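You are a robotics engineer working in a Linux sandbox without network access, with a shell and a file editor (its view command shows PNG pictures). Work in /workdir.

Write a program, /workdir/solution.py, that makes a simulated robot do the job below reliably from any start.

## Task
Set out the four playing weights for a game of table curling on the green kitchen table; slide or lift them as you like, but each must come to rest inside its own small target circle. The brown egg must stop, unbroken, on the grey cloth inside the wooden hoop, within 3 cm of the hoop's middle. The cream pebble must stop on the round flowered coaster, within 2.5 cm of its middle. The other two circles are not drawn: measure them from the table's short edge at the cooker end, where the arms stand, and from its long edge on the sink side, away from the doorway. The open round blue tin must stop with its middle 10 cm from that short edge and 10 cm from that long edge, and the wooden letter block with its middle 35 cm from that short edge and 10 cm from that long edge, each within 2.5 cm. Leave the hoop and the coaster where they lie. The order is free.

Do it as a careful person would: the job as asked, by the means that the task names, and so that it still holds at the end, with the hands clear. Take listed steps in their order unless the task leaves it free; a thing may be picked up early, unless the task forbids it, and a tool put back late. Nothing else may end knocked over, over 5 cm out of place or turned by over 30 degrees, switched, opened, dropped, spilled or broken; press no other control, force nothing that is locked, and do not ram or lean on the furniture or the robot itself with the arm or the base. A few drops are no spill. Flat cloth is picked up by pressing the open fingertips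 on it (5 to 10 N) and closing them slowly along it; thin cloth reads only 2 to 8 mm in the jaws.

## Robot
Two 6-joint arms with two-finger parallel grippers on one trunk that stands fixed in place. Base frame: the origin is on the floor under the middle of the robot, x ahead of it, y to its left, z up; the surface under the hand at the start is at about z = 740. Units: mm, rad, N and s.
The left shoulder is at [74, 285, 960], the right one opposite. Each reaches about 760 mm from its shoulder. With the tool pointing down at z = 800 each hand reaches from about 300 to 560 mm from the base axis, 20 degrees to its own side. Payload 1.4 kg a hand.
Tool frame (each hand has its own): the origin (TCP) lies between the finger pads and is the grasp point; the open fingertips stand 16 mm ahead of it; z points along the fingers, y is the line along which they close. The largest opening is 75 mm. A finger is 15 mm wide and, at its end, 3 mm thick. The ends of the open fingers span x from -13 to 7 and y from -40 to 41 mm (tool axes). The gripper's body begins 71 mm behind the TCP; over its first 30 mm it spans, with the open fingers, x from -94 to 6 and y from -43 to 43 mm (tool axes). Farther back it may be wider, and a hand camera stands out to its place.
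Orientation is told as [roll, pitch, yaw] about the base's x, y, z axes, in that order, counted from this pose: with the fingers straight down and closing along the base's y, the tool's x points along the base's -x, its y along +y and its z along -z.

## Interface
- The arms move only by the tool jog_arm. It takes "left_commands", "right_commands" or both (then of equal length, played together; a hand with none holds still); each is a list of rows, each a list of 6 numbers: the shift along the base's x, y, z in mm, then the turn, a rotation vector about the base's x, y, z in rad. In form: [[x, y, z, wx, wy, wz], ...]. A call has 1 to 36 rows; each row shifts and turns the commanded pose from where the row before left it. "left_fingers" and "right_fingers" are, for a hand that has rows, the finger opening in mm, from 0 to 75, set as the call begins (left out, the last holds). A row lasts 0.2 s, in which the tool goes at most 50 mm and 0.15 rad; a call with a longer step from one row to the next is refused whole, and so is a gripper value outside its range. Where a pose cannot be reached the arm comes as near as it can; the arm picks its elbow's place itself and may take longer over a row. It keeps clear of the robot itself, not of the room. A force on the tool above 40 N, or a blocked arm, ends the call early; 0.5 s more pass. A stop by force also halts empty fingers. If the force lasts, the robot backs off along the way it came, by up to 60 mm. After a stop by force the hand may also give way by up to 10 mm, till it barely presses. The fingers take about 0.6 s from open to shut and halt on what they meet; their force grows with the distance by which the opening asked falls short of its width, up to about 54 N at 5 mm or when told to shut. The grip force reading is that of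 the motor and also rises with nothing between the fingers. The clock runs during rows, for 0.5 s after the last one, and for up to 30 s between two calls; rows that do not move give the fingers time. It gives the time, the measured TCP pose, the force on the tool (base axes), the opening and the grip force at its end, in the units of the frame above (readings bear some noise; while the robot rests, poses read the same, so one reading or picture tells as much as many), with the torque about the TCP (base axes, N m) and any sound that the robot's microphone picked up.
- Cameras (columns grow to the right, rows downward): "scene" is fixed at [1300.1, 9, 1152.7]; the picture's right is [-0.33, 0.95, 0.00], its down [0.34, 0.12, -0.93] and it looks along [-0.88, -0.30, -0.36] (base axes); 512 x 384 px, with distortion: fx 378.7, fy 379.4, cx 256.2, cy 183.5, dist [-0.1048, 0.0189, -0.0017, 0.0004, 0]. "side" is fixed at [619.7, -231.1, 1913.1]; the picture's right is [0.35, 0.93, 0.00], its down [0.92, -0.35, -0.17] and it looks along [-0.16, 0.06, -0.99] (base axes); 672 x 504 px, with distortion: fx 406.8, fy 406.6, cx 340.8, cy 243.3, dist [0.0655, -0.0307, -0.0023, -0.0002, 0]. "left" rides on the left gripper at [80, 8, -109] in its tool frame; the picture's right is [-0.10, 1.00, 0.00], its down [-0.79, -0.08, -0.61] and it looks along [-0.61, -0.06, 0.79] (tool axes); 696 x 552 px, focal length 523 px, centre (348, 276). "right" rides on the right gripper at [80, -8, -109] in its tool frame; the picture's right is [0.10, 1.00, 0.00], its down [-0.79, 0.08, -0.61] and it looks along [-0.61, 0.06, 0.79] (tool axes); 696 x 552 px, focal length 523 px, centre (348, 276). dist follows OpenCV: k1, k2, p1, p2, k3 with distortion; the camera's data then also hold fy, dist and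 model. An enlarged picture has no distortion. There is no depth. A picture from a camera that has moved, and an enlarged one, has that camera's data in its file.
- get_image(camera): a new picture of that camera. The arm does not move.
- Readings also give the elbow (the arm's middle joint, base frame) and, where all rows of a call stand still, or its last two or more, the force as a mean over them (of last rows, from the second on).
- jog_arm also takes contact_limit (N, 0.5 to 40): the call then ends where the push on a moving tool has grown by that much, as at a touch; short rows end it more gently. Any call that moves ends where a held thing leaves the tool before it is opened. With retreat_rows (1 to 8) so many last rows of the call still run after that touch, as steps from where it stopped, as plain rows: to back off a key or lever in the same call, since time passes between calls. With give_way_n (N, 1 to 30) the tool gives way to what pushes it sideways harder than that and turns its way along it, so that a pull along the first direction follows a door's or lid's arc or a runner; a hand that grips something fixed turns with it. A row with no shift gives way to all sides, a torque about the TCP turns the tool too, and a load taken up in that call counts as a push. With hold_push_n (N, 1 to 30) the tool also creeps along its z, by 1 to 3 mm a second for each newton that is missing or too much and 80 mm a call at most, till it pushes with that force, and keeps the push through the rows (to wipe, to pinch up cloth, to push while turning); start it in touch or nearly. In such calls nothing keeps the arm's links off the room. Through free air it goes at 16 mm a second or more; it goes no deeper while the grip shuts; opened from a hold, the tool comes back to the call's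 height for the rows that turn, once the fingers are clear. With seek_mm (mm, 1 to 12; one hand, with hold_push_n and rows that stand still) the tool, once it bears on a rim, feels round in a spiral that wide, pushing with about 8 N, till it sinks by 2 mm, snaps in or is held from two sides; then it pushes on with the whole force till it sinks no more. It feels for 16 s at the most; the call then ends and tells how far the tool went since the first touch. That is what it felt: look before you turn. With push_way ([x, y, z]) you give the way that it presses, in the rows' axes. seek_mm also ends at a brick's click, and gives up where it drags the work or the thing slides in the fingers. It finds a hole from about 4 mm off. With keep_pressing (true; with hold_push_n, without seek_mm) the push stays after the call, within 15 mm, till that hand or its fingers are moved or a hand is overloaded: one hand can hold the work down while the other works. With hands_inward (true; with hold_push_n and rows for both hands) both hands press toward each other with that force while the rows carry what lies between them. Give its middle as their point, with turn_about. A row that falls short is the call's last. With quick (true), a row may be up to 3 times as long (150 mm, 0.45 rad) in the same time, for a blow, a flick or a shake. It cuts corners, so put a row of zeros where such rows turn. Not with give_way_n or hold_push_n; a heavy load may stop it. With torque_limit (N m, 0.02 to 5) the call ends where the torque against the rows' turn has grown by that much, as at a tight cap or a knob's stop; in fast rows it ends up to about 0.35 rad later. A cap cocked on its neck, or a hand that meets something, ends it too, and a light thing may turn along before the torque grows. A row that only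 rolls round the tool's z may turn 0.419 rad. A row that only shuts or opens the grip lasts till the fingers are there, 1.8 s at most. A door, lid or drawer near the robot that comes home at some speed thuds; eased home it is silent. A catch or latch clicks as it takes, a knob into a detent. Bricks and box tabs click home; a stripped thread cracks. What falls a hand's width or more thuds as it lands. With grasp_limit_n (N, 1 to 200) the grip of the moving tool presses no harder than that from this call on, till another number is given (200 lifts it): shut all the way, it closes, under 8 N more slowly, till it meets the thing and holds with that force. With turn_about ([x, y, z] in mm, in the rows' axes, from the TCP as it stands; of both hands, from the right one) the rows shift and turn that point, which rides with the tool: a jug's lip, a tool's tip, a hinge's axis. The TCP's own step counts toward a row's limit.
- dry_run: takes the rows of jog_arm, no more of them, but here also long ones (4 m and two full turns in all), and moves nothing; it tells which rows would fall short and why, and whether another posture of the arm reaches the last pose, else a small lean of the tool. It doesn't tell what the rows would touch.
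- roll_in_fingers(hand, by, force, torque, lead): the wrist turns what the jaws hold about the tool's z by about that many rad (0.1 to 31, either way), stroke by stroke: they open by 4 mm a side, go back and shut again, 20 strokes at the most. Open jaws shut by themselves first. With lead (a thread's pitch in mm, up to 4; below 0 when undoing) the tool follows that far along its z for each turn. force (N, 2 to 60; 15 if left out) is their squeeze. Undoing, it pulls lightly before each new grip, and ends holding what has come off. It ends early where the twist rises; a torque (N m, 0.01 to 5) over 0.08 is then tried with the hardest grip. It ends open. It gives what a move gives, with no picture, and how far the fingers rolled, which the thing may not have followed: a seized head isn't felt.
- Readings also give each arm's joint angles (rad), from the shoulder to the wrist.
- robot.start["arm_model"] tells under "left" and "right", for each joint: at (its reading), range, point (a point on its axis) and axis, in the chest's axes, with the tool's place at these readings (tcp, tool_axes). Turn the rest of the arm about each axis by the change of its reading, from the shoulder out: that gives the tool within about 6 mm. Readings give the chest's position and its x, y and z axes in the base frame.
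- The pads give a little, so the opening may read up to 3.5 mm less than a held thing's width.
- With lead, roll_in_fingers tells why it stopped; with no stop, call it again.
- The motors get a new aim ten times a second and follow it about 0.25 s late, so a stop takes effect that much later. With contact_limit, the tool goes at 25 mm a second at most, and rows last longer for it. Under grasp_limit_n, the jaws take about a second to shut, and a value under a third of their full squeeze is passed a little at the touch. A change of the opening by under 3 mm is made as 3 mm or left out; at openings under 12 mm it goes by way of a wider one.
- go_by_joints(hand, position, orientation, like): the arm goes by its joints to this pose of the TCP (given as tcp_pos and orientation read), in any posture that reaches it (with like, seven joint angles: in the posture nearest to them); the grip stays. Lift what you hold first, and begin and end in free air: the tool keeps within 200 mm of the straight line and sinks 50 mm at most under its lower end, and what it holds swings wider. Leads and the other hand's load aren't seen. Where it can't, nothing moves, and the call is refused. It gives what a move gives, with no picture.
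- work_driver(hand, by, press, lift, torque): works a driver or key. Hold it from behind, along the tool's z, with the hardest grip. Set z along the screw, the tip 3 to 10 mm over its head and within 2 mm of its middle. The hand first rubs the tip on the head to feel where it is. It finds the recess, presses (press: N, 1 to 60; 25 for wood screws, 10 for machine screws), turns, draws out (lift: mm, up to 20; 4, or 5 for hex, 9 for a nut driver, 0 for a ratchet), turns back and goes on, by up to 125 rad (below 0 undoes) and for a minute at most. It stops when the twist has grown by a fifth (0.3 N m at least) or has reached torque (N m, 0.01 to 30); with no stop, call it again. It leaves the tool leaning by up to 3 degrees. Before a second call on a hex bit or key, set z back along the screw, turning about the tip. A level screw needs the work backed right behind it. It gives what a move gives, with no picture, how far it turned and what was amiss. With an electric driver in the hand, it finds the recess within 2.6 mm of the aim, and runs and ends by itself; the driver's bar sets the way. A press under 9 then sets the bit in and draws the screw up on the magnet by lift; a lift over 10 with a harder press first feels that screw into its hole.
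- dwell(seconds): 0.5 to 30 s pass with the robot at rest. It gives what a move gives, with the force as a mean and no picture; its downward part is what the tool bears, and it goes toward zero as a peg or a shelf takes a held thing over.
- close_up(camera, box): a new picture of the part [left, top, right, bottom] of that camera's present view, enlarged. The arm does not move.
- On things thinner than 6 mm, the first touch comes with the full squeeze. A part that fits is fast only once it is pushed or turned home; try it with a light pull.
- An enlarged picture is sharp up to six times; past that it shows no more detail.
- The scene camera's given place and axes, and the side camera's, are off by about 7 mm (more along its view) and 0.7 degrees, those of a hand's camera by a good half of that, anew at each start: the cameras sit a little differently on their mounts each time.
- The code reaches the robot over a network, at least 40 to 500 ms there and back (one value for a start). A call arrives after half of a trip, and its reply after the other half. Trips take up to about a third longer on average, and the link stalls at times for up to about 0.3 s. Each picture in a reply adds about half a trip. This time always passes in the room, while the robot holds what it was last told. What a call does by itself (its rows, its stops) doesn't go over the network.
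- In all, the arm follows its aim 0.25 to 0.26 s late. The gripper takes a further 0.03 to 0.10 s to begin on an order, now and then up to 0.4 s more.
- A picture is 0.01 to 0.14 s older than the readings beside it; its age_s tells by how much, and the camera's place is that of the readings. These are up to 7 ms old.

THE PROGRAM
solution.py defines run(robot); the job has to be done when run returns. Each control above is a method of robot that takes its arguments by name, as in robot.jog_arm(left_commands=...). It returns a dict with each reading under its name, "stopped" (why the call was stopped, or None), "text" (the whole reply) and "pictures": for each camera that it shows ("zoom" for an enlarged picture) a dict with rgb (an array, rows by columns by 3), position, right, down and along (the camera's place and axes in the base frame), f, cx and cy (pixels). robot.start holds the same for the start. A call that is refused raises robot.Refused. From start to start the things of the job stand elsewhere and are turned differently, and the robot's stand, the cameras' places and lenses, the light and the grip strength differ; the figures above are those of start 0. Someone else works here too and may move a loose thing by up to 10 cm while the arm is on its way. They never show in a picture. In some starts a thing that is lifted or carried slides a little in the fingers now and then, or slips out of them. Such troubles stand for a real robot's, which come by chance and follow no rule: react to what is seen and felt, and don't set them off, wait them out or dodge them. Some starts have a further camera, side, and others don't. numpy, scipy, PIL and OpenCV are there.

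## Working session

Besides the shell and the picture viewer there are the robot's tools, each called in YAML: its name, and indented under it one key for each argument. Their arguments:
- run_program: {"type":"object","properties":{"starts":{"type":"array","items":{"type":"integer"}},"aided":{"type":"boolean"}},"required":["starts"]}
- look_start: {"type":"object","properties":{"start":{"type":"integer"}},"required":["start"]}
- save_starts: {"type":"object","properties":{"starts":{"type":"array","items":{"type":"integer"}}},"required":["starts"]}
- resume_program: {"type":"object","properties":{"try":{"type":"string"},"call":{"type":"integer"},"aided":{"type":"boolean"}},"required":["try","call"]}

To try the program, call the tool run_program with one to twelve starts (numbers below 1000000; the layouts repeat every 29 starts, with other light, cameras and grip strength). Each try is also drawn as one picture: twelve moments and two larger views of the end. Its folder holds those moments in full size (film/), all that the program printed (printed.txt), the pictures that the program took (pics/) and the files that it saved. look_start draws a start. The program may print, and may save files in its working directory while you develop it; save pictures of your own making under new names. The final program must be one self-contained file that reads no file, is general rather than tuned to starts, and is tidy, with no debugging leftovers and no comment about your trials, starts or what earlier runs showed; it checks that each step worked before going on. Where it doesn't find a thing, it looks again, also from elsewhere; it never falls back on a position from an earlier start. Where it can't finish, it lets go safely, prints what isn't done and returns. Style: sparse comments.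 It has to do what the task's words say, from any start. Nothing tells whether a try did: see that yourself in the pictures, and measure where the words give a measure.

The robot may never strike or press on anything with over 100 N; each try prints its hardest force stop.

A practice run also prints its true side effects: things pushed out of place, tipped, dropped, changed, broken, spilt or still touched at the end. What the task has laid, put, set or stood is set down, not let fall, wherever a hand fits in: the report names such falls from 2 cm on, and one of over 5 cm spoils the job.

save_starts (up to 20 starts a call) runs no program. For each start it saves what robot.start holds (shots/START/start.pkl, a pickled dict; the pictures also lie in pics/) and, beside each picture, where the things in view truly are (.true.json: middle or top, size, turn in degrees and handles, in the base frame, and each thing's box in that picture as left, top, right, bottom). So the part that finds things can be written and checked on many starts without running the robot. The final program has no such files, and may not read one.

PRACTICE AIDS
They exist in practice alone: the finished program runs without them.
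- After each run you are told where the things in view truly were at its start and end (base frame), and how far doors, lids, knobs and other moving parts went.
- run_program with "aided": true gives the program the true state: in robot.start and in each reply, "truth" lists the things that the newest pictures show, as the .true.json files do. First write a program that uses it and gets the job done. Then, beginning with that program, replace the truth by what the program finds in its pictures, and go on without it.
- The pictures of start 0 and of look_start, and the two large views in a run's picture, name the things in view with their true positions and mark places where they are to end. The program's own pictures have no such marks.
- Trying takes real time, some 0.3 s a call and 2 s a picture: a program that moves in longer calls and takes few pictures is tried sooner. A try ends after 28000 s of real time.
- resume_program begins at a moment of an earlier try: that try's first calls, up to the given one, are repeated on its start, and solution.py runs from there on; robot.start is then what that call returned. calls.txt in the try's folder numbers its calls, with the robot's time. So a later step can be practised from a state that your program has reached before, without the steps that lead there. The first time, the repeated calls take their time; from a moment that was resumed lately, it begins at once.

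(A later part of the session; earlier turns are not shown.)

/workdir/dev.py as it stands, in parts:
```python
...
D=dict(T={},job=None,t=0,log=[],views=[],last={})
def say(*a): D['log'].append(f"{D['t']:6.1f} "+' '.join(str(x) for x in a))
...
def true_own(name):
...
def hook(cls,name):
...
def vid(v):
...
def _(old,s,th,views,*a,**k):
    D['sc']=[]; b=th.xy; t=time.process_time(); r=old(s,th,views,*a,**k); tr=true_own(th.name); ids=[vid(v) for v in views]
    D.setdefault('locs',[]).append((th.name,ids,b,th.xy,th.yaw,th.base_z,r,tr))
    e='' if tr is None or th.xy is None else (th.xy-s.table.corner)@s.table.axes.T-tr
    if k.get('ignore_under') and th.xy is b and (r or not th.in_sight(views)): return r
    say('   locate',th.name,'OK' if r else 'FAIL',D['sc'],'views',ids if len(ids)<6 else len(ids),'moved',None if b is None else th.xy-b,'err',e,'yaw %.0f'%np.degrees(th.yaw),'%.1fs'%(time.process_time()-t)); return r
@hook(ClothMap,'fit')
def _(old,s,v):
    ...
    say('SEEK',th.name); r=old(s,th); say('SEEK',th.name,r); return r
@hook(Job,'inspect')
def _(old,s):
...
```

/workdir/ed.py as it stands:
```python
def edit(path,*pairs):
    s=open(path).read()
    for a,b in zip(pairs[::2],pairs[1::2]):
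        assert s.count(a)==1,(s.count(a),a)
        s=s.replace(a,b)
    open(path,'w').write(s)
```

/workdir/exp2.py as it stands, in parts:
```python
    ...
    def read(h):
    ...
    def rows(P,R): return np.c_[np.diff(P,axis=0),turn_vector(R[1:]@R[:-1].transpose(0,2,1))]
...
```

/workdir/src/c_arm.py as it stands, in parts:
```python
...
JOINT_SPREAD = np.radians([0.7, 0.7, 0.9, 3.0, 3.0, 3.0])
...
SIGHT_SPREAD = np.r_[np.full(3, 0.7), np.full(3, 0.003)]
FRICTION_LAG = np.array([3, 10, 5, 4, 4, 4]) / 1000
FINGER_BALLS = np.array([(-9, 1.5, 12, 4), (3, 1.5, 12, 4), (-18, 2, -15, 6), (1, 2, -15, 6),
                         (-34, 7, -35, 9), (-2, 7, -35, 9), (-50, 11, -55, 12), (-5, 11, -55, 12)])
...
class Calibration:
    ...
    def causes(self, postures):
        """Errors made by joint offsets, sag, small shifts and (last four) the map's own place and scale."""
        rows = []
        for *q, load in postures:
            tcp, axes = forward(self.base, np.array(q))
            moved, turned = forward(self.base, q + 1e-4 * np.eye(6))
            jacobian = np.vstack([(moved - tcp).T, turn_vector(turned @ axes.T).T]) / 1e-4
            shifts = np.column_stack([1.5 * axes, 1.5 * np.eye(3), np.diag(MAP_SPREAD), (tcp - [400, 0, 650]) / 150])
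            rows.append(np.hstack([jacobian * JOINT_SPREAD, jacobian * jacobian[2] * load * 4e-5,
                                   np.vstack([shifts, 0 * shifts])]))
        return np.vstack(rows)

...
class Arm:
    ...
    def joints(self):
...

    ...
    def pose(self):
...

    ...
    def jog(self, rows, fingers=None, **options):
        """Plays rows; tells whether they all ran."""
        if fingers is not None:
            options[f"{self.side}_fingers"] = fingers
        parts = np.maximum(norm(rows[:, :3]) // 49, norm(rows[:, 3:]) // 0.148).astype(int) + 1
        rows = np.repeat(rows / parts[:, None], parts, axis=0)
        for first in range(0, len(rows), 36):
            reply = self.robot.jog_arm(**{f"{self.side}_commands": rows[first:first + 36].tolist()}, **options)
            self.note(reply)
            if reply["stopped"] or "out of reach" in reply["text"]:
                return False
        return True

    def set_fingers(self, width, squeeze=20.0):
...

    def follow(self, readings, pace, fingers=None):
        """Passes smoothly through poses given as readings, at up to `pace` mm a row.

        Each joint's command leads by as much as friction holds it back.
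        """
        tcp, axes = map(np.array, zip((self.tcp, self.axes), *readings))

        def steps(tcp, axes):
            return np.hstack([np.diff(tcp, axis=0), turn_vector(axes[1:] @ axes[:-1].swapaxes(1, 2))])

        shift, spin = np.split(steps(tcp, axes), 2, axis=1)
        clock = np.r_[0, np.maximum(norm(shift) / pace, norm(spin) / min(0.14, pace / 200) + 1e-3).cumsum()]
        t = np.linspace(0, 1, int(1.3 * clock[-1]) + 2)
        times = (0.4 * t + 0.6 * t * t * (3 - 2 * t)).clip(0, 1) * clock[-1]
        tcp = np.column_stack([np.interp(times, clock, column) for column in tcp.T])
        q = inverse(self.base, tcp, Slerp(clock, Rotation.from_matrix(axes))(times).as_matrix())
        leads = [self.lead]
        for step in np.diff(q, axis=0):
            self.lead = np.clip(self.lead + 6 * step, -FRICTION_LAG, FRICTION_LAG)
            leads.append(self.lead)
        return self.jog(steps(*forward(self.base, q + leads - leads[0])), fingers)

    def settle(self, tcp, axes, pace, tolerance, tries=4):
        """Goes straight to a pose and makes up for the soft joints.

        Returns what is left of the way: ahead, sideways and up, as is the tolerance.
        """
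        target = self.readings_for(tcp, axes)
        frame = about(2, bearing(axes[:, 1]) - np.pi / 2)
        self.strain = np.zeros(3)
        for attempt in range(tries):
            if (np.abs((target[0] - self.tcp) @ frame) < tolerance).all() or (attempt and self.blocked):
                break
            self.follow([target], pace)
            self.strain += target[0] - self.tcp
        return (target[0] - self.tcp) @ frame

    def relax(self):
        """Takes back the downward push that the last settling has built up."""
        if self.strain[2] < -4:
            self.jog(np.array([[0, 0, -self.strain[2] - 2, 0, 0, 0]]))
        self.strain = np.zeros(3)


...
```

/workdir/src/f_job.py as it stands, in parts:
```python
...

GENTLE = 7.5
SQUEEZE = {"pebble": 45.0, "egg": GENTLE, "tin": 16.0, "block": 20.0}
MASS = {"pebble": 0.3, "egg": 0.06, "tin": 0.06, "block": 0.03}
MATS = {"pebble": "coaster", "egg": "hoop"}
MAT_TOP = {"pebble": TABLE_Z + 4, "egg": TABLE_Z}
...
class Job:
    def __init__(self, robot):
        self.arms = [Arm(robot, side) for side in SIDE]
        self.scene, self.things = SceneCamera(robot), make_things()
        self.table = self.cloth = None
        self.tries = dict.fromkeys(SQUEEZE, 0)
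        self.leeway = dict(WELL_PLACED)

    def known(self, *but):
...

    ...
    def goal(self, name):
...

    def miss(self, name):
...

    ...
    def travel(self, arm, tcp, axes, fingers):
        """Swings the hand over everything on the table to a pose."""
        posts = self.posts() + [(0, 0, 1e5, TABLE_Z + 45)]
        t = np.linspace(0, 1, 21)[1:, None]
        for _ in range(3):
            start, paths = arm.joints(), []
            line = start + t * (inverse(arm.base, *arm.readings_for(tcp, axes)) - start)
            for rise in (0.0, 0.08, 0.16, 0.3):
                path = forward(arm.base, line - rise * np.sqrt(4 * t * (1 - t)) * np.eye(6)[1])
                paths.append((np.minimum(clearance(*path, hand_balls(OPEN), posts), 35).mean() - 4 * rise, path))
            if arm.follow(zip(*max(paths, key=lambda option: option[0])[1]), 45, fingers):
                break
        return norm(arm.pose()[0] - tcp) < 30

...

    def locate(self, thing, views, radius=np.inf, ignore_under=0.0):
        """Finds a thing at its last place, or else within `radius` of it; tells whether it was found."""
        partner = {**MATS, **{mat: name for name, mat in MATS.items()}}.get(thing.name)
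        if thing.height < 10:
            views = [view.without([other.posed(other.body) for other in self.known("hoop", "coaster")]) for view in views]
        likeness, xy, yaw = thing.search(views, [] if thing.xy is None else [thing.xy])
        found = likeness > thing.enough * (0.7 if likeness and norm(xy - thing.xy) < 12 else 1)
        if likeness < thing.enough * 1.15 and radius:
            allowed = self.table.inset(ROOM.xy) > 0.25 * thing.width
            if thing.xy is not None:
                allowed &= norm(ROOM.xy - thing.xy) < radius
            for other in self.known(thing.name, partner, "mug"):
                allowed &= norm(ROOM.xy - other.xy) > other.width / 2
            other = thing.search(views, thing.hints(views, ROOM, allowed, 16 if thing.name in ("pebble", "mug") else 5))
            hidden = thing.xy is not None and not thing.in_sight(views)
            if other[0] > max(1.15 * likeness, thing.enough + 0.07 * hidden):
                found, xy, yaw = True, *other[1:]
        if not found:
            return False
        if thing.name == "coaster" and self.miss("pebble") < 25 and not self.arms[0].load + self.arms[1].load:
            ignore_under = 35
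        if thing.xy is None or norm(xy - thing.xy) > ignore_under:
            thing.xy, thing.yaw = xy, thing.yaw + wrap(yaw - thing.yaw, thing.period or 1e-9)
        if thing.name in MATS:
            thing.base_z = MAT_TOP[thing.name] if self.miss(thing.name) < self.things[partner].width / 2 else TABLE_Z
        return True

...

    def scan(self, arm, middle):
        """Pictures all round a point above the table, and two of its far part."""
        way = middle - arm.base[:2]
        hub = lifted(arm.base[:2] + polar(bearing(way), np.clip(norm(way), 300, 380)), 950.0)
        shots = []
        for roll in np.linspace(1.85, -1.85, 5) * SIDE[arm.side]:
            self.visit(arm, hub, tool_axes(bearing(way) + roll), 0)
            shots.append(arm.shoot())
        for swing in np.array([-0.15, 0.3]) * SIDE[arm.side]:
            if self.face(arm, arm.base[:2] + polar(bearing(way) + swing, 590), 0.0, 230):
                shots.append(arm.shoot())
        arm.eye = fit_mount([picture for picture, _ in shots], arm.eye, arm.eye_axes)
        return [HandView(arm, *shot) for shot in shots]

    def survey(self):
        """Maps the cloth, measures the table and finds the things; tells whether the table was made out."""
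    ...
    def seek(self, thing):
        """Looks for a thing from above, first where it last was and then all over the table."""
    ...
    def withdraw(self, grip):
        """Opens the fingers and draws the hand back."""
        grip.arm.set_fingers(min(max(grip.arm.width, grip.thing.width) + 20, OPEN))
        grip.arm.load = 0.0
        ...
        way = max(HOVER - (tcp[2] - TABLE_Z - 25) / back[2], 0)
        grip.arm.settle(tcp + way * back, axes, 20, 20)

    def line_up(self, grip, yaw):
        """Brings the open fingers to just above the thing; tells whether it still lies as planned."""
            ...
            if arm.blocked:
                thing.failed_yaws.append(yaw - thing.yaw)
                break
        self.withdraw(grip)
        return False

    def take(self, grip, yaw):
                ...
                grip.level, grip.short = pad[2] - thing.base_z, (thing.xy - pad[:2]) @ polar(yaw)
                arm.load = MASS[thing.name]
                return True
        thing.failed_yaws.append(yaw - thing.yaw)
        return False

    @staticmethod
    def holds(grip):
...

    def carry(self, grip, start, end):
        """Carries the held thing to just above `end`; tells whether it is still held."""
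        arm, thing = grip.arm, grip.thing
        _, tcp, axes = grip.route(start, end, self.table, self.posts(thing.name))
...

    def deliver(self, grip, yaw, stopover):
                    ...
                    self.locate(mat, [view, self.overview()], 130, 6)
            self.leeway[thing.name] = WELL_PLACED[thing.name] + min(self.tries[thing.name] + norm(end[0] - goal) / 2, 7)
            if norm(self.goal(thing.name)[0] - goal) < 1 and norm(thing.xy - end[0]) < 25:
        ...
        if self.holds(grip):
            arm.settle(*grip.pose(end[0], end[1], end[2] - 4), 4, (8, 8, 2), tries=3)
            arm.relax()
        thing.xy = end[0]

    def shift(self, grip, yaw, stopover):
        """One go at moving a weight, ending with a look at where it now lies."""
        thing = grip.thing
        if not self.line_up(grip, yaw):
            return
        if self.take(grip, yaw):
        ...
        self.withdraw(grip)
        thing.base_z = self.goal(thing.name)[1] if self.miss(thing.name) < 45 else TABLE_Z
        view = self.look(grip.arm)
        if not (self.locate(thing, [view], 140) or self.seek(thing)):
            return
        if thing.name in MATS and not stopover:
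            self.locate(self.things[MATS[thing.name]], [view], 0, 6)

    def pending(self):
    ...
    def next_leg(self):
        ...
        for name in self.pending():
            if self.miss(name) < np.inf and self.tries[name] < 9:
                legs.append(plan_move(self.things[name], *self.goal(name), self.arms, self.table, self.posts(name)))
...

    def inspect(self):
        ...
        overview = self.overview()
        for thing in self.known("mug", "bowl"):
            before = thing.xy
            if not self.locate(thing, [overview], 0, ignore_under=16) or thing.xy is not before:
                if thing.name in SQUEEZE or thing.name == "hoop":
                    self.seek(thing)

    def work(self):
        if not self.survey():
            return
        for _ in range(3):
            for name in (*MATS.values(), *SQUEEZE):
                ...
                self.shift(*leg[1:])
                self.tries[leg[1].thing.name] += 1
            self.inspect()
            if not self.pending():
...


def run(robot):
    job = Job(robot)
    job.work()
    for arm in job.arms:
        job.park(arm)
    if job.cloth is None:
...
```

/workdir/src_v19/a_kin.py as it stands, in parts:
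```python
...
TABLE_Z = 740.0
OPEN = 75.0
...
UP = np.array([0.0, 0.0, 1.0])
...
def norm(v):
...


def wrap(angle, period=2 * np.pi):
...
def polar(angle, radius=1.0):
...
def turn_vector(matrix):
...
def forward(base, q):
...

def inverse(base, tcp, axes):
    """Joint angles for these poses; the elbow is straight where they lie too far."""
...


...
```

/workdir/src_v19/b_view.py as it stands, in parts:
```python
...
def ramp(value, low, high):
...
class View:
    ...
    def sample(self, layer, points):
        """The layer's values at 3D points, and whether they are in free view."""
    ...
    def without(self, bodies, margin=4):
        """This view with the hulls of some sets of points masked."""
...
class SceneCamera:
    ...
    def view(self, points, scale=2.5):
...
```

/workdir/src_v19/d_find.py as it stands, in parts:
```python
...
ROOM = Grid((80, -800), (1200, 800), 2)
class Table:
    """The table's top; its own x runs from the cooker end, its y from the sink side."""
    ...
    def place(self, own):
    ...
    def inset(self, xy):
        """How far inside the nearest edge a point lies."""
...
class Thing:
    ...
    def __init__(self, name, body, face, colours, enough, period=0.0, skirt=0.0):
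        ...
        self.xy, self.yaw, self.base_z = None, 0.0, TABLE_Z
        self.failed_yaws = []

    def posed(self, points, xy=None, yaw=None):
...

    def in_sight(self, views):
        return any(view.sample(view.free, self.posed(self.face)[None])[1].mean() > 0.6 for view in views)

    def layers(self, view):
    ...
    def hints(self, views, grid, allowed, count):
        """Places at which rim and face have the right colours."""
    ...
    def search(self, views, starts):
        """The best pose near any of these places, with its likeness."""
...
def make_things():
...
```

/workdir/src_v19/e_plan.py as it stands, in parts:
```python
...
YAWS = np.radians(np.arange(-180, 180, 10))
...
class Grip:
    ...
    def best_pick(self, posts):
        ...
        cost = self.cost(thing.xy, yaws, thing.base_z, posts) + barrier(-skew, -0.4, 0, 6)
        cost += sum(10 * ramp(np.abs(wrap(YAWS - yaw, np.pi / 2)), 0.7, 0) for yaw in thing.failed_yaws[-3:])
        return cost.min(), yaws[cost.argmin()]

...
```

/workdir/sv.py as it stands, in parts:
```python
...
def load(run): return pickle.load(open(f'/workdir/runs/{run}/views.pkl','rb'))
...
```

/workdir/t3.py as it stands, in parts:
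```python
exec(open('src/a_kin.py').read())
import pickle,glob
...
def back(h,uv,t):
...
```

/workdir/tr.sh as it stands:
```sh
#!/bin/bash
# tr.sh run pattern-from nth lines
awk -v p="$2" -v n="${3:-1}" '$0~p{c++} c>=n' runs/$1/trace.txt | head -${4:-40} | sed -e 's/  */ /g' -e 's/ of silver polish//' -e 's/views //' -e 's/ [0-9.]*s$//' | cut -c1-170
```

View /tmp/a.png

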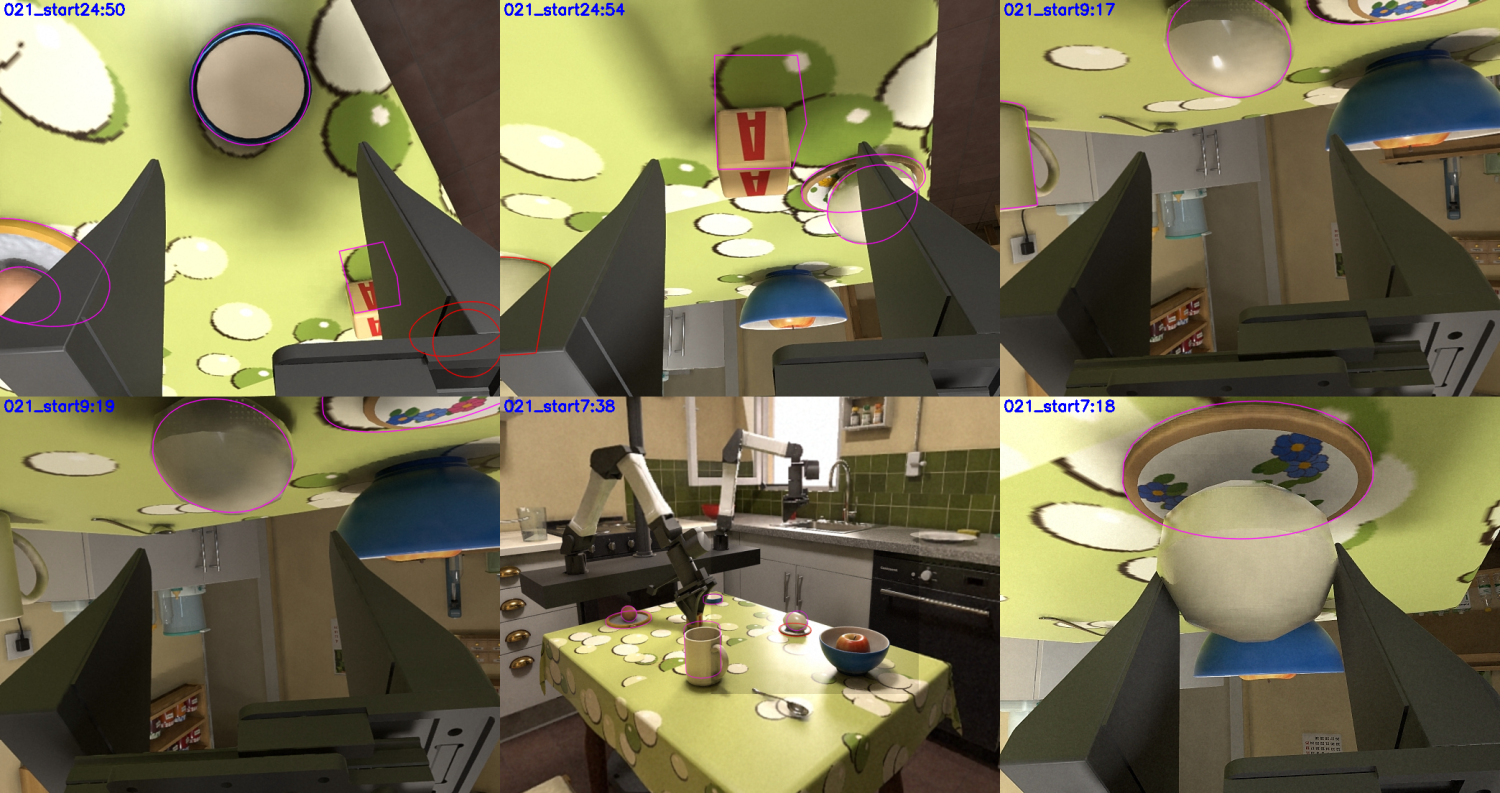

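```bash
cd /workdir && python - <<'E'
from ed import edit
edit('src/a_kin.py','''def inverse(base''','''def jacobian(base, q):
    tcp, axes = forward(base, q)
    moved, turned = forward(base, q + 1e-4 * np.eye(6))
    return np.vstack([(moved - tcp).T, turn_vector(turned @ axes.T).T]) / 1e-4


def inverse(base''')
edit('src/c_arm.py',
'''            moved, turned = forward(self.base, q + 1e-4 * np.eye(6))
            jacobian = np.vstack([(moved - tcp).T, turn_vector(turned @ axes.T).T]) / 1e-4
''','''            slope = jacobian(self.base, np.array(q))
''',
'''            rows.append(np.hstack([jacobian * JOINT_SPREAD, jacobian * jacobian[2] * load * 4e-5,
                                   np.vstack([shifts, 0 * shifts])]))
''','''            sag = slope * slope[2] * load * 4e-5
            rows.append(np.hstack([slope * JOINT_SPREAD, sag, np.vstack([shifts, 0 * shifts])]))
''',
'''    def settle(self, tcp, axes, pace, tolerance, tries=4):
''','''    def eased(self, tcp, axes):
        """A pose near this one that takes little joint motion, for short moves of a stretched arm."""
        q, lever = self.joints(), np.repeat([1, 70], 3)
        way = np.r_[tcp - self.tcp, turn_vector(axes @ self.axes.T)]
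        if norm(way[:3]) > 32 or norm(way[3:]) > 0.15:
            return tcp, axes
        slope = jacobian(self.base, q) * lever[:, None]
        return forward(self.base, q + np.linalg.solve(slope.T @ slope + 50**2 * np.eye(6), slope.T @ (way * lever)))

    def settle(self, tcp, axes, pace, tolerance, tries=4):
''',
'''            self.follow([target], pace)
            self.strain += target[0] - self.tcp
''','''            step = self.eased(*target)
            self.follow([step], pace)
            self.strain += step[0] - self.tcp
''',
'''        clock = np.r_[0, np.maximum(norm(shift) / pace, norm(spin) / min(0.14, pace / 200) + 1e-3).cumsum()]
''','''        swing = np.abs(np.diff(inverse(self.base, tcp, axes), axis=0)).max(1)
        spin = np.maximum(norm(spin), swing / 2) + 1e-4
        clock = np.r_[0, np.maximum(norm(shift) / pace, spin / min(0.14, pace / 200)).cumsum()]
''',
'''            if reply["stopped"] or "out of reach" in reply["text"]:
                return False
''','''            if reply["stopped"] or "out of reach" in reply["text"]:
                return False
''')
edit('src/c_arm.py','''            self.follow([step], pace)
            self.strain += step[0] - self.tcp
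''','''            ran = self.follow([step], pace)
            self.strain = (self.strain + step[0] - self.tcp) * ran
''')
edit('src/d_find.py','''        self.failed_yaws = []
''','''        self.grips_tried = []
''','''    def in_sight(self, views):
        return any(view.sample(view.free, self.posed(self.face)[None])[1].mean() > 0.6 for view in views)
''','''    def in_sight(self, views, xy, yaw):
        """The largest share of the thing, at this pose, that any of the views would show."""
        return max(view.sample(view.free, self.posed(self.body, xy, yaw)[None])[1].mean() for view in views)
''')
edit('src/e_plan.py','''        cost += sum(10 * ramp(np.abs(wrap(YAWS - yaw, np.pi / 2)), 0.7, 0) for yaw in thing.failed_yaws[-3:])
''','''        for yaw, worked in thing.grips_tried[-4:]:
            apart = np.abs(wrap(YAWS - yaw, np.pi / 2))
            cost += 8 * ramp(apart, 0.1, 0.3) if worked else (10 if thing.period else 60) * ramp(apart, 0.6, 0)**2
''')
edit('src/f_job.py',
'''                thing.failed_yaws.append(yaw - thing.yaw)
                break
''','''                thing.grips_tried.append((yaw - thing.yaw, False))
                break
''',
'''                arm.load = MASS[thing.name]
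                return True
        thing.failed_yaws.append(yaw - thing.yaw)
''','''                arm.load = MASS[thing.name]
                thing.grips_tried = [] if thing.period else [(yaw - thing.yaw, True)]
                return True
        thing.grips_tried.append((yaw - thing.yaw, False))
''',
'''(8, 8, 2), tries=3)
            arm.relax()
''','''(8, 8, 2), tries=3)
''',
'''        grip.arm.set_fingers(min(max(''','''        grip.arm.relax()
        grip.arm.set_fingers(min(max(''')
s=open('src/f_job.py').read()
a=s.index('    def locate(self'); b=s.index('    def scan(self')
s=s[:a]+'''    def clear_views(self, thing, views):
        """For a flat thing, the views without what may stand on it or before it."""
        bodies = [other.posed(other.body) for other in self.known(*MATS.values()) if thing.name in MATS.values()]
        return [view.without(bodies) for view in views]

    def search_round(self, thing, views, radius):
        """The best match on the free part of the table, within `radius` of the thing's last place."""
        allowed = self.table.inset(ROOM.xy) > 0.25 * thing.width
        if thing.xy is not None:
            allowed &= norm(ROOM.xy - thing.xy) < radius
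        pair = next((pair for pair in MATS.items() if thing.name in pair), [thing.name])
        for other in self.known(*pair, "mug"):
            allowed &= norm(ROOM.xy - other.xy) > other.width / 2
        return thing.search(views, thing.hints(views, ROOM, allowed, 16 if thing.name in ("pebble", "mug") else 5))

    def note_place(self, thing, xy, yaw):
        if thing.xy is None or norm(xy - thing.xy) > 20:
            thing.grips_tried = [(angle, worked) for angle, worked in thing.grips_tried if worked]
        thing.xy, thing.yaw = xy, thing.yaw + wrap(yaw - thing.yaw, thing.period or 1e-9)
        on_mat = thing.name in MATS and self.miss(thing.name) < self.things[MATS[thing.name]].width / 2
        thing.base_z = MAT_TOP[thing.name] if on_mat else TABLE_Z

    def locate(self, thing, views, radius=np.inf, ignore_under=0.0):
        """Finds a thing at its last place, or else within `radius` of it; tells whether it was found."""
        views = self.clear_views(thing, views)
        likeness, xy, yaw = thing.search(views, [] if thing.xy is None else [thing.xy])
        found = likeness > thing.enough * (0.7 if likeness and norm(xy - thing.xy) < 12 else 1)
        if likeness < SURE and radius:
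            other = self.search_round(thing, views, radius)
            hidden = thing.xy is not None and thing.in_sight(views, thing.xy, thing.yaw) < 0.6
            if other[0] > max(1.15 * likeness, thing.enough + 0.07 * hidden):
                found, xy, yaw = True, *other[1:]
        if found and (thing.xy is None or norm(xy - thing.xy) > ignore_under):
            self.note_place(thing, xy, yaw)
        return found

    def has_moved(self, thing, views):
        """Takes a new place for a thing seen in passing, but only on plain evidence."""
        views = self.clear_views(thing, views)
        here = thing.settle(views, thing.xy, thing.yaw, [(3, np.linspace(-0.2, 0.2, 3)), (1, np.zeros(1))])[0]
        if here > 0.8 * thing.enough:
            return False
        likeness, xy, yaw = self.search_round(thing, views, 130)
        hidden = thing.in_sight(views, thing.xy, thing.yaw) < 0.6
        if likeness < max(1.7 * here, thing.enough + 0.07 * hidden):
            return False
        if norm(xy - thing.xy) < 30 or thing.in_sight(views, xy, yaw) < 0.8:
            return False
        self.note_place(thing, xy, yaw)
        return True

    def check_others(self, thing, views):
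        """Tells whether any of the other things has been moved."""
        return any([self.has_moved(other, views) for other in self.known(thing.name, "bowl")])

'''+s[b:]
s=s.replace('''GENTLE = 7.5
''','''SURE = 0.45
GENTLE = 7.5
''')
s=s.replace('''        if not (self.locate(thing, [view], 140) or self.seek(thing)):
            return
        if thing.name in MATS and not stopover:
            self.locate(self.things[MATS[thing.name]], [view], 0, 6)
''','''        if not self.locate(thing, [view], 140):
            self.seek(thing)
''')
s=s.replace('''        thing.base_z = self.goal(thing.name)[1] if self.miss(thing.name) < 45 else TABLE_Z
''','''        self.note_place(thing, thing.xy, thing.yaw)
''')
s=s.replace('''        for thing in self.known("mug", "bowl"):
            before = thing.xy
            if not self.locate(thing, [overview], 0, ignore_under=16) or thing.xy is not before:
                if thing.name in SQUEEZE or thing.name == "hoop":
                    self.seek(thing)
''','''        for thing in self.known("mug", "bowl"):
            if thing.name == "coaster":
                doubtful = self.has_moved(thing, [overview])
            else:
                seen = copy.copy(thing)
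                doubtful = not self.locate(seen, [overview], 0) or norm(seen.xy - thing.xy) > 16
            if doubtful:
                self.seek(thing)
''')
open('src/f_job.py','w').write(s)
edit('dev.py',"    if k.get('ignore_under') and th.xy is b and (r or not th.in_sight(views)): return r\n","",
"@hook(ClothMap,'fit')","""@hook(Job,'has_moved')
def _(old,s,th,views):
    D['sc']=[]; b=th.xy; r=old(s,th,views); tr=true_own(th.name); ids=[vid(v) for v in views]
    D.setdefault('locs',[]).append((th.name,ids,b,th.xy,th.yaw,th.base_z,True,tr))
    if r: say('   locate',th.name,'OK PASSING',D['sc'],'views',ids,'moved',th.xy-b,'err','' if tr is None else (th.xy-s.table.corner)@s.table.axes.T-tr)
    return r
@hook(ClothMap,'fit')""")
E
./build.sh dev
cat > t19.py <<'E'
"""has_moved: false alarms and detection rate on logged views"""
import sys,collections; from sv import *
rng=np.random.default_rng(0); S=collections.defaultdict(lambda:[0,0,0,0,0])
for r in sorted(sum((glob.glob(f'runs/{p}*/views.pkl') for p in sys.argv[1:]),[])):
    run=r.split('/')[1]; d=load(run); job=Job.__new__(Job); job.things=make_things(); job.table=Table.__new__(Table); job.table.__dict__=d['table']; tb=d['table']
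    done=set(); cur=(None,None)
    for n,ids,b,xy,yaw,bz,ok,tr in d['locs']:
        th=job.things[n]
        if xy is None: continue
        t=None if tr is None else tb['corner']+tr@tb['axes']
        if t is None or norm(t-xy)<(25 if n=='mug' else 12): th.xy,th.yaw,th.base_z=xy,yaw,bz
        if len(ids)!=1 or t is None or th.xy is None or norm(t-th.xy)>25 or (n,ids[0]) in done or n=='bowl': continue
        done.add((n,ids[0]))
        if cur[0]!=ids[0]: cur=(ids[0],mk(d['views'][ids[0]]))
        v=cur[1]; key=(n,'scene' if v.rgb.shape[1]>900 else 'hand'); keep=(th.xy,th.yaw,th.base_z)
        S[key][0]+=1
        if job.has_moved(th,[v]): S[key][1]+=1; print('FALSE',run,ids,n,(th.xy-keep[0]).round())
        th.xy,th.yaw,th.base_z=keep
        if th.in_sight([v],th.xy,th.yaw)>0.8 and (key[1]=='scene' or rng.random()<0.3):
            th.xy=keep[0]+polar(rng.uniform(0,6.28),70); S[key][2]+=1
            if job.has_moved(th,[v]): S[key][3 if norm(th.xy-keep[0])<25 else 4]+=1
        th.xy,th.yaw,th.base_z=keep
for k in sorted(S): print(k,'false %d/%d'%(S[k][1],S[k][0]),'found %d wrong %d of %d'%(S[k][3],S[k][4],S[k][2]))
E
export OMP_NUM_THREADS=1; (timeout 560 python t19.py 021 > /tmp/o1 2>&1 &  timeout 560 python t19.py 019 018 > /tmp/o2 2>&1; wait); cat /tmp/o1 /tmp/o2
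```

```text
1512 solution.py
('block', 'hand') false 0/97 found 3 wrong 0 of 3
('block', 'scene') false 0/25 found 20 wrong 0 of 23
('coaster', 'hand') false 0/103 found 3 wrong 0 of 6
('coaster', 'scene') false 0/30 found 2 wrong 0 of 28
('egg', 'hand') false 0/93 found 3 wrong 0 of 4
('egg', 'scene') false 0/25 found 25 wrong 0 of 25
('hoop', 'hand') false 0/98 found 0 wrong 0 of 1
('hoop', 'scene') false 0/30 found 30 wrong 0 of 30
('mug', 'hand') false 0/88 found 0 wrong 0 of 0
('mug', 'scene') false 0/23 found 13 wrong 6 of 23
('pebble', 'hand') false 0/100 found 8 wrong 0 of 11
('pebble', 'scene') false 0/23 found 7 wrong 0 of 23
('tin', 'hand') false 0/109 found 20 wrong 0 of 20
('tin', 'scene') false 0/24 found 17 wrong 1 of 21
('block', 'hand') false 0/118 found 12 wrong 0 of 12
('block', 'scene') false 0/40 found 34 wrong 0 of 36
('coaster', 'hand') false 0/130 found 2 wrong 0 of 7
('coaster', 'scene') false 0/50 found 7 wrong 0 of 47
('egg', 'hand') false 0/117 found 7 wrong 0 of 8
('egg', 'scene') false 0/41 found 31 wrong 0 of 34
('hoop', 'hand') false 0/126 found 1 wrong 0 of 2
('hoop', 'scene') false 0/50 found 41 wrong 0 of 41
('mug', 'hand') false 0/106 found 0 wrong 0 of 0
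('mug', 'scene') false 0/41 found 23 wrong 12 of 38
('pebble', 'hand') false 0/122 found 12 wrong 0 of 14
('pebble', 'scene') false 0/37 found 24 wrong 1 of 36
('tin', 'hand') false 0/126 found 10 wrong 0 of 11
('tin', 'scene') false 0/41 found 30 wrong 0 of 32
```

```bash
cd /workdir && python sm.py 010 011 016 018 019 021 | grep -o "^start[0-9]*\|mv-[a-z]*[0-9]*\|SLIP" | tr '\n' ' '; echo; grep -h "TRUTH" runs/*/trace.txt | grep "hoop\|coaster\|mug" | sed -e 's/  */ /g' | head -20; grep -h "locate coaster" runs/019*/trace.txt runs/018*/trace.txt runs/021*/trace.txt | sed -e 's/  */ /g' | awk '{print $4,$5,$6}' | sed 's/views//' | tr '\n' ';' | cut -c1-1500
```

```text
start0 start13 start18 start2 mv-peb75 start21 SLIP mv-tin58 start5 start8 mv-tin77 start22 mv-tin56 mv-tin53 mv-tin61 mv-tin62 mv-tin51 mv-tin59 start28 mv-tin31 mv-tin41 mv-tin69 mv-tin71 mv-hoo44 mv-egg29 mv-tin32 mv-tin36 mv-hoo82 mv-egg69 mv-tin52 mv-hoo51 mv-egg44 mv-tin54 mv-hoo47 mv-egg40 start5 SLIP mv-peb45 mv-tin62 mv-tin60 mv-tin60 mv-blo72 start13 SLIP mv-blo21 start2 mv-tin27 start5 mv-tin80 start8 mv-peb55 start17 start18 mv-mug75 start21 start22 start28 start24 mv-peb73 SLIP mv-peb65 mv-blo21 mv-blo37 start25 mv-mug46 start3 SLIP start7 start9 mv-peb63 mv-peb24 mv-coa23 SLIP mv-tin31 mv-coa22 SLIP 
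 189.6 TRUTH darning hoop [ 302. -147. 744.] -> [ 308. -158. 744.] tilt 0
 101.2 TRUTH darning hoop [ 315. -155. 744.] -> [ 319. -162. 744.] tilt 0
 226.4 TRUTH darning hoop [ 398. -159. 744.] -> [ 397. -164. 744.] tilt 0
 228.6 TRUTH darning hoop [ 397. -164. 744.] -> [ 397. -201. 744.] tilt 0
 323.1 TRUTH darning hoop [ 396. -202. 744.] -> [ 393. -214. 744.] tilt 0
 328.9 TRUTH darning hoop [ 393. -216. 744.] -> [ 388. -222. 744.] tilt 0
 351.3 TRUTH darning hoop [ 387. -223. 744.] -> [ 381. -234. 744.] tilt 0
 365.6 TRUTH darning hoop [ 381. -234. 744.] -> [ 380. -253. 744.] tilt 0
 367.4 TRUTH darning hoop [ 380. -253. 744.] -> [ 381. -281. 744.] tilt 0
 546.1 TRUTH darning hoop [ 381. -281. 744.] -> [ 376. -296. 744.] tilt 0
 548.0 TRUTH darning hoop [ 376. -296. 744.] -> [ 373. -302. 744.] tilt 0
 550.2 TRUTH darning hoop [ 372. -303. 744.] -> [ 363. -328. 744.] tilt 0
 601.5 TRUTH darning hoop [ 363. -328. 744.] -> [ 354. -340. 744.] tilt 0
 603.3 TRUTH darning hoop [ 354. -340. 744.] -> [ 350. -346. 744.] tilt 0
 604.5 TRUTH darning hoop [ 350. -346. 744.] -> [ 337. -365. 744.] tilt 0
 342.7 TRUTH cork coaster [ 718. -204. 742.] -> [ 712. -205. 742.] tilt 0
 393.7 TRUTH cork coaster [676. 249. 742.] -> [672. 264. 742.] tilt 0
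OK [0.0, 0.53];FAIL [0.05, 0.0];OK [0.28] ;OK [0.52] ;OK [0.0, 0.37];FAIL [0.01, 0.0];OK [0.4] ;OK [0.28] ;OK [0.29] ;OK [0.42] ;OK [0.44] ;OK [0.42] ;OK [0.36] ;OK [0.0, 0.55];FAIL [0.09] ;FAIL [0.05, 0.0];OK [0.22] ;OK [0.0, 0.5];OK [0.47] ;OK [0.4] ;OK [0.0, 0.43];FAIL [0.02] ;FAIL [0.04, 0.0];OK [0.47] ;OK [0.37] ;OK [0.0, 0.36];OK [0.34] ;OK [0.23] ;OK [0.19] ;OK [0.48] ;FAIL [0.04] ;FAIL [0.0, 0.0];FAIL [0.0, 0.0];OK [0.28] ;FAIL [0.0, 0.0];FAIL [0.0, 0.0];FAIL [0.0, 0.0];FAIL [0.0, 0.0];FAIL [0.0, 0.0];FAIL [0.0, 0.0];OK [0.28] ;OK [0.2] ;FAIL [0.0, 0.0];OK [0.28] ;OK [0.18] ;FAIL [0.0, 0.0];OK [0.28] ;OK [0.28] ;OK [0.0, 0.43];FAIL [0.0, 0.0];FAIL [0.0, 0.0];OK [0.21] ;OK [0.37] ;FAIL [0.1, 0.0];OK [0.32] ;OK [0.43] ;OK [0.26] ;FAIL [0.0, 0.0];FAIL [0.0, 0.0];OK [0.24] ;OK [0.46] ;FAIL [0.0, 0.0];FAIL [0.0, 0.0];FAIL [0.0, 0.0];FAIL [0.0, 0.0];FAIL [0.0, 0.0];OK [0.35] ;OK [0.55] ;OK [0.47] ;OK [0.35] ;OK [0.35] ;OK [0.0, 0.63];FAIL [0.0, 0.0];FAIL [0.0, 0.0];OK [0.43] ;OK [0.49] ;OK [0.41] ;OK [0.35] ;OK [0.51] ;OK [0.48] ;FAIL [0.0, 0.0];FAIL [0.0, 0.0];OK [0.46] ;OK [0.51] ;FAIL [0.0, 0.0];FAIL [0.0, 0.0];FAIL [0.0, 0.0];FAIL [0.0, 0.0];OK [0.5] ;OK [0.52] ;OK [0.46] ;OK [0.47] ;OK [0.48] ;OK [0.0, 0.5];OK [0.29] ;OK [0.28] ;OK [0.38] ;OK [0.59] ;OK [0.44] ;FAIL [0.0, 0.0];FAIL [0.0, 0.0];OK [0.23] ;FAIL [0.0, 0.0];FAIL [0.0, 0.0];FAIL [0.0, 0.0];FAIL [0.0, 0.0];OK [0.23] ;FAIL [0.0, 0.0];FAIL [0.0, 0.0];OK [0.23] ;OK [0.23] ;OK [0.0, 0.48];OK [0.51] ;OK [0.58] ;OK
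```

```bash
cd /workdir && grep -m1 "locate coaster" runs/021_start24/trace.txt | sed -e 's/  */ /g'; ./tr.sh 021_start24 'TAKE True' 2 30 | grep -v "ROUTE" | cut -c1-140;  ./tr.sh 021_start25 'DONE pebble' 1 200 | grep "pebble" | cut -c1-140
```

```text
 50.6 locate coaster OK [0.0, 0.48] views 15 moved None err [ 5.3 -1.3] yaw 0 1.7s
 143.8 TAKE True width 59.0 left [0.5 1. 0.3]
 143.8 TRUTH pebble [517. 80. 762.] -> [502. 87. 764.] tilt 4
 146.5 jog l 3 [ 1.6 0.2 29.1] went [-13.1 7.4 4.1] F [2.1, -1.3, -7.7] w 59.0 41.7 pace 10 res [13.3 -6.4 16.3]
 146.5 TRUTH pebble [502. 87. 764.] -> [515. 80. 778.] tilt 1
 147.7 jog l 3 [15.3 -6. 17.5] went [13.1 -6.9 13.8] F [-2.4, 0.8, -3.5] w 59.0 41.4 pace 10 res [0.2 0.5 2.5]
 147.7 TRUTH pebble [515. 80. 778.] -> [601. 95. 783.] tilt 1
 149.6 jog l 6 [81.3 18. -9.1] went [85.7 15.5 4.7] F [-7.1, 2.6, -1.5] w 59.0 41.2 pace 22 res [ 0.7 1.7 -1.6]
 149.6 TRUTH pebble [601. 95. 783.] -> [688. 113. 780.] tilt 1
 151.4 jog l 6 [87.3 19.2 -1.3] went [86.8 18.4 -3.3] F [-13.6, 3.0, -1.0] w 59.0 41.5 pace 22 res [0.5 0.8 2. ]
 151.4 fit True [(44, 44, 1.3), (91, 93, 1.4)] [ 1.1 -0.3 0.7] [ 0.4 0.4 -0.2]
 151.4 locate coaster OK [0.58] [27] moved [0. 0.] err [ 5.3 -1.3] yaw 0
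 151.4 TRUTH pebble [688. 113. 780.] -> [691. 113. 765.] tilt 0
 154.1 jog l 7 [ -0.5 -0.4 -16.8] went [ 2. -1.2 -14.5] F [-13.0, 3.8, 0.2] w 59.0 42.2 pace 4 res [-2.3 2.2 -4. ]
 155.1 jog l 2 [-5. 3.6 -9.5] went [0.5 1.7 0.2] F [9.2, -3.6, 0.7] w 59.0 41.8 pace 4 res [-2.8 0.5 -4.2]
 156.2 jog l 2 [-1.2 -2.7 -0.4] went [-0.9 -0.8 0. ] F [-5.2, 2.2, -0.6] w 59.0 42.0 pace 4 res [-1.9 1.3 -4.2]
 157.0 jog l 1 [ 0. 0. 10.4] went [-2.3 0.8 1.1] F [-7.6, 2.2, -1.8] w 59.0 41.6 
 158.2 jog l 2 [0. 0. 0.] went [ 5.2 -1.4 11.9] F [-3.4, 0.9, 0.1] w 75.0 0.0 75.0
 159.8 jog l 5 [-27.7 13.4 62.8] went [-30.5 13.7 53.3] F [12.0, -3.4, -2.1] w 75.0 0.2 pace 20 res [ 0.6 -2.6 0.1]
 159.8 fit True [(105, 121, 0.7), (190, 199, 0.8)] [ 0.4 -1.1 -0.3] [-0. 0.2 -0.2]
 159.8 locate pebble OK [0.47] [28] moved [-7.3 2.5] err [ 5.2 -0.2] yaw -21
 159.8 locate coaster OK [0.2] [28] moved [0. 0.] err [ 2.3 -2.3] yaw 0
 159.8 DONE pebble miss 12.7
 159.8 SHIFT egg right lean 0 short 0 yaw 85 [281.4 61.9] -> [ 404.7 -162.5]
 166.1 jog l 19 [-423.5 345.2 140. ] went [-420.4 345.6 147.9] F [4.7, 4.7, 2.6] w 75.0 0.1 pace 45 res [-1.1 0.1 -8.7]
 170.9 jog r 21 [ 42.6 512.5 -135.7] went [ 41.2 511. -130.4] F [-3.6, -7.0, -0.4] w 74.8 0.2 75.0 pace 45 res [ 1.9 -2.1 1.1]
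 170.9 fit True [(10, 16, 1.0), (43, 45, 1.7)] [ 1. -0.9 -2.1] [-0.2 0.4 0.4]
 170.9 locate egg OK [0.57] [29] moved [0.5 0.4] err [1.5 0.9] yaw 80
 174.2 jog r 4 [ 1.7 -4.5 -43.2] went [ 3.1 0.5 -43.5] F [3.5, 5.8, 1.3] w 74.8 0.1 pace 15 res [-1.6 -1.2 2.2]
 174.2 fit True [(9, 17, 1.0), (23, 33, 1.7)] [-1.1 0.9 -1.5] [-0.1 0.1 0.5]
 118.5 DONE pebble miss 12.4
 182.7 locate pebble OK [0.3, 0.39] [30] moved [ -1.3 -17.9] err [-12.1 7.4] yaw -56
 198.4 SHIFT pebble left lean 35 short 0 yaw -36 [614.9 480.1] -> [627.8 502.4]
 205.1 locate pebble OK [0.44] [32] moved [ 4.4 19.1] err [ 4.5 -2.9] yaw 13
 207.0 DONE pebble miss 9.1
 223.6 locate pebble OK [0.32, 0.38] [35] moved [ -4.2 -18.7] err [-11.7 7.2] yaw -55
 240.9 SHIFT pebble left lean 41 short 0 yaw -45 [615.1 480.5] -> [627.8 502.4]
 246.9 locate pebble OK [0.52] [37] moved [ 6.6 16.6] err [4.7 0.2] yaw 16
 249.2 DONE pebble miss 8.1
```

```bash
cd /workdir && python - <<'E'
from ed import edit
edit('src/c_arm.py',
'''FRICTION_LAG = np.array([3, 10, 5, 4, 4, 4]) / 1000
''','''FRICTION_LAG = np.array([3, 10, 6, 4, 4, 4]) / 1000
JOINT_GIVE = 9.81e-3 / np.array([80, 80, 80, 10, 10, 10])
''',
'''    def relax(self):
        """Takes back the downward push that the last settling has built up."""
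        if self.strain[2] < -4:
            self.jog(np.array([[0, 0, -self.strain[2] - 2, 0, 0, 0]]))
        self.strain = np.zeros(3)
''','''    def bear(self, load):
        """Takes up or hands over a load where the hand stands, and eases any downward push."""
        slope = jacobian(self.base, self.joints())
        shift = slope @ (slope[2] * JOINT_GIVE * (load - self.load))
        shift[2] += max(-self.strain[2] - 2, 0)
        self.load, self.strain = load, np.zeros(3)
        if norm(shift[:3]) > 1.5:
            self.jog(np.tile(shift / 3, (3, 1)))
''')
edit('src/f_job.py',
'''MASS = {"pebble": 0.3,''','''MASS = {"pebble": 0.26,''',
'''        self.table = self.cloth = None
''','''        self.table = self.cloth = self.grip = None
''',
'''        grip.arm.relax()
        grip.arm.set_fingers(min(max(grip.arm.width, grip.thing.width) + 20, OPEN))
        grip.arm.load = 0.0
        tcp, axes = grip.arm.pose()
''','''        arm = grip.arm
        if not self.holds(grip):
            arm.load = 0.0
        arm.bear(0.0)
        arm.set_fingers(min(max(arm.width, grip.thing.width) + 20, OPEN))
        tcp, axes = arm.pose()
''',
'''        grip.arm.settle(tcp + way * back, axes, 20, 20)
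''','''        arm.settle(tcp + way * back, axes, 20, 20)
''',
'''                arm.load = MASS[thing.name]
''','''                arm.bear(MASS[thing.name])
''',
'''        """Carries the held thing to just above `end`; tells whether it is still held."""
''','''        """Carries the held thing to just above `end`, or till it is lost; returns the hand's yaw."""
''',
'''        thing = grip.thing
        if not self.line_up(grip, yaw):
''','''        self.grip, thing = grip, grip.thing
        self.tries[thing.name] += 1
        if not self.line_up(grip, yaw):
''',
'''min(self.tries[thing.name] + norm''','''min(self.tries[thing.name] - 1 + norm''',
'''self.tries[name] < 9''','''self.tries[name] < 12''',
'''                self.tries[leg[1].thing.name] += 1
''','',
'''    def work(self):
        if not self.survey():
            return
''','''    def let_go(self):
        """After a fault, sets down what is held and draws the hand back."""
        if self.grip:
            arm = self.grip.arm
            if arm.load:
                tcp, axes = arm.pose()
                drop = (tcp + axes @ self.grip.pad)[2] - self.grip.level - TABLE_Z
                arm.settle(tcp - (drop + 2) * UP, axes, 4, (10, 10, 2), tries=2)
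            self.withdraw(self.grip)

    def work(self):
        if self.cloth is None and not self.survey():
            return
''',
'''    job.work()
    for arm in job.arms:
''','''    for _ in range(3):
        try:
            job.work()
            break
        except Exception as fault:
            print(f"Letting go after a fault: {fault!r}")
            job.let_go()
    for arm in job.arms:
''')
edit('dev.py',"@hook(Job,'inspect')","""@hook(Job,'let_go')
def _(old,s):
    print(traceback.format_exc()[-900:]); return old(s)
@hook(Job,'inspect')""")
E
./build.sh dev
```

```text
1537 solution.py
```

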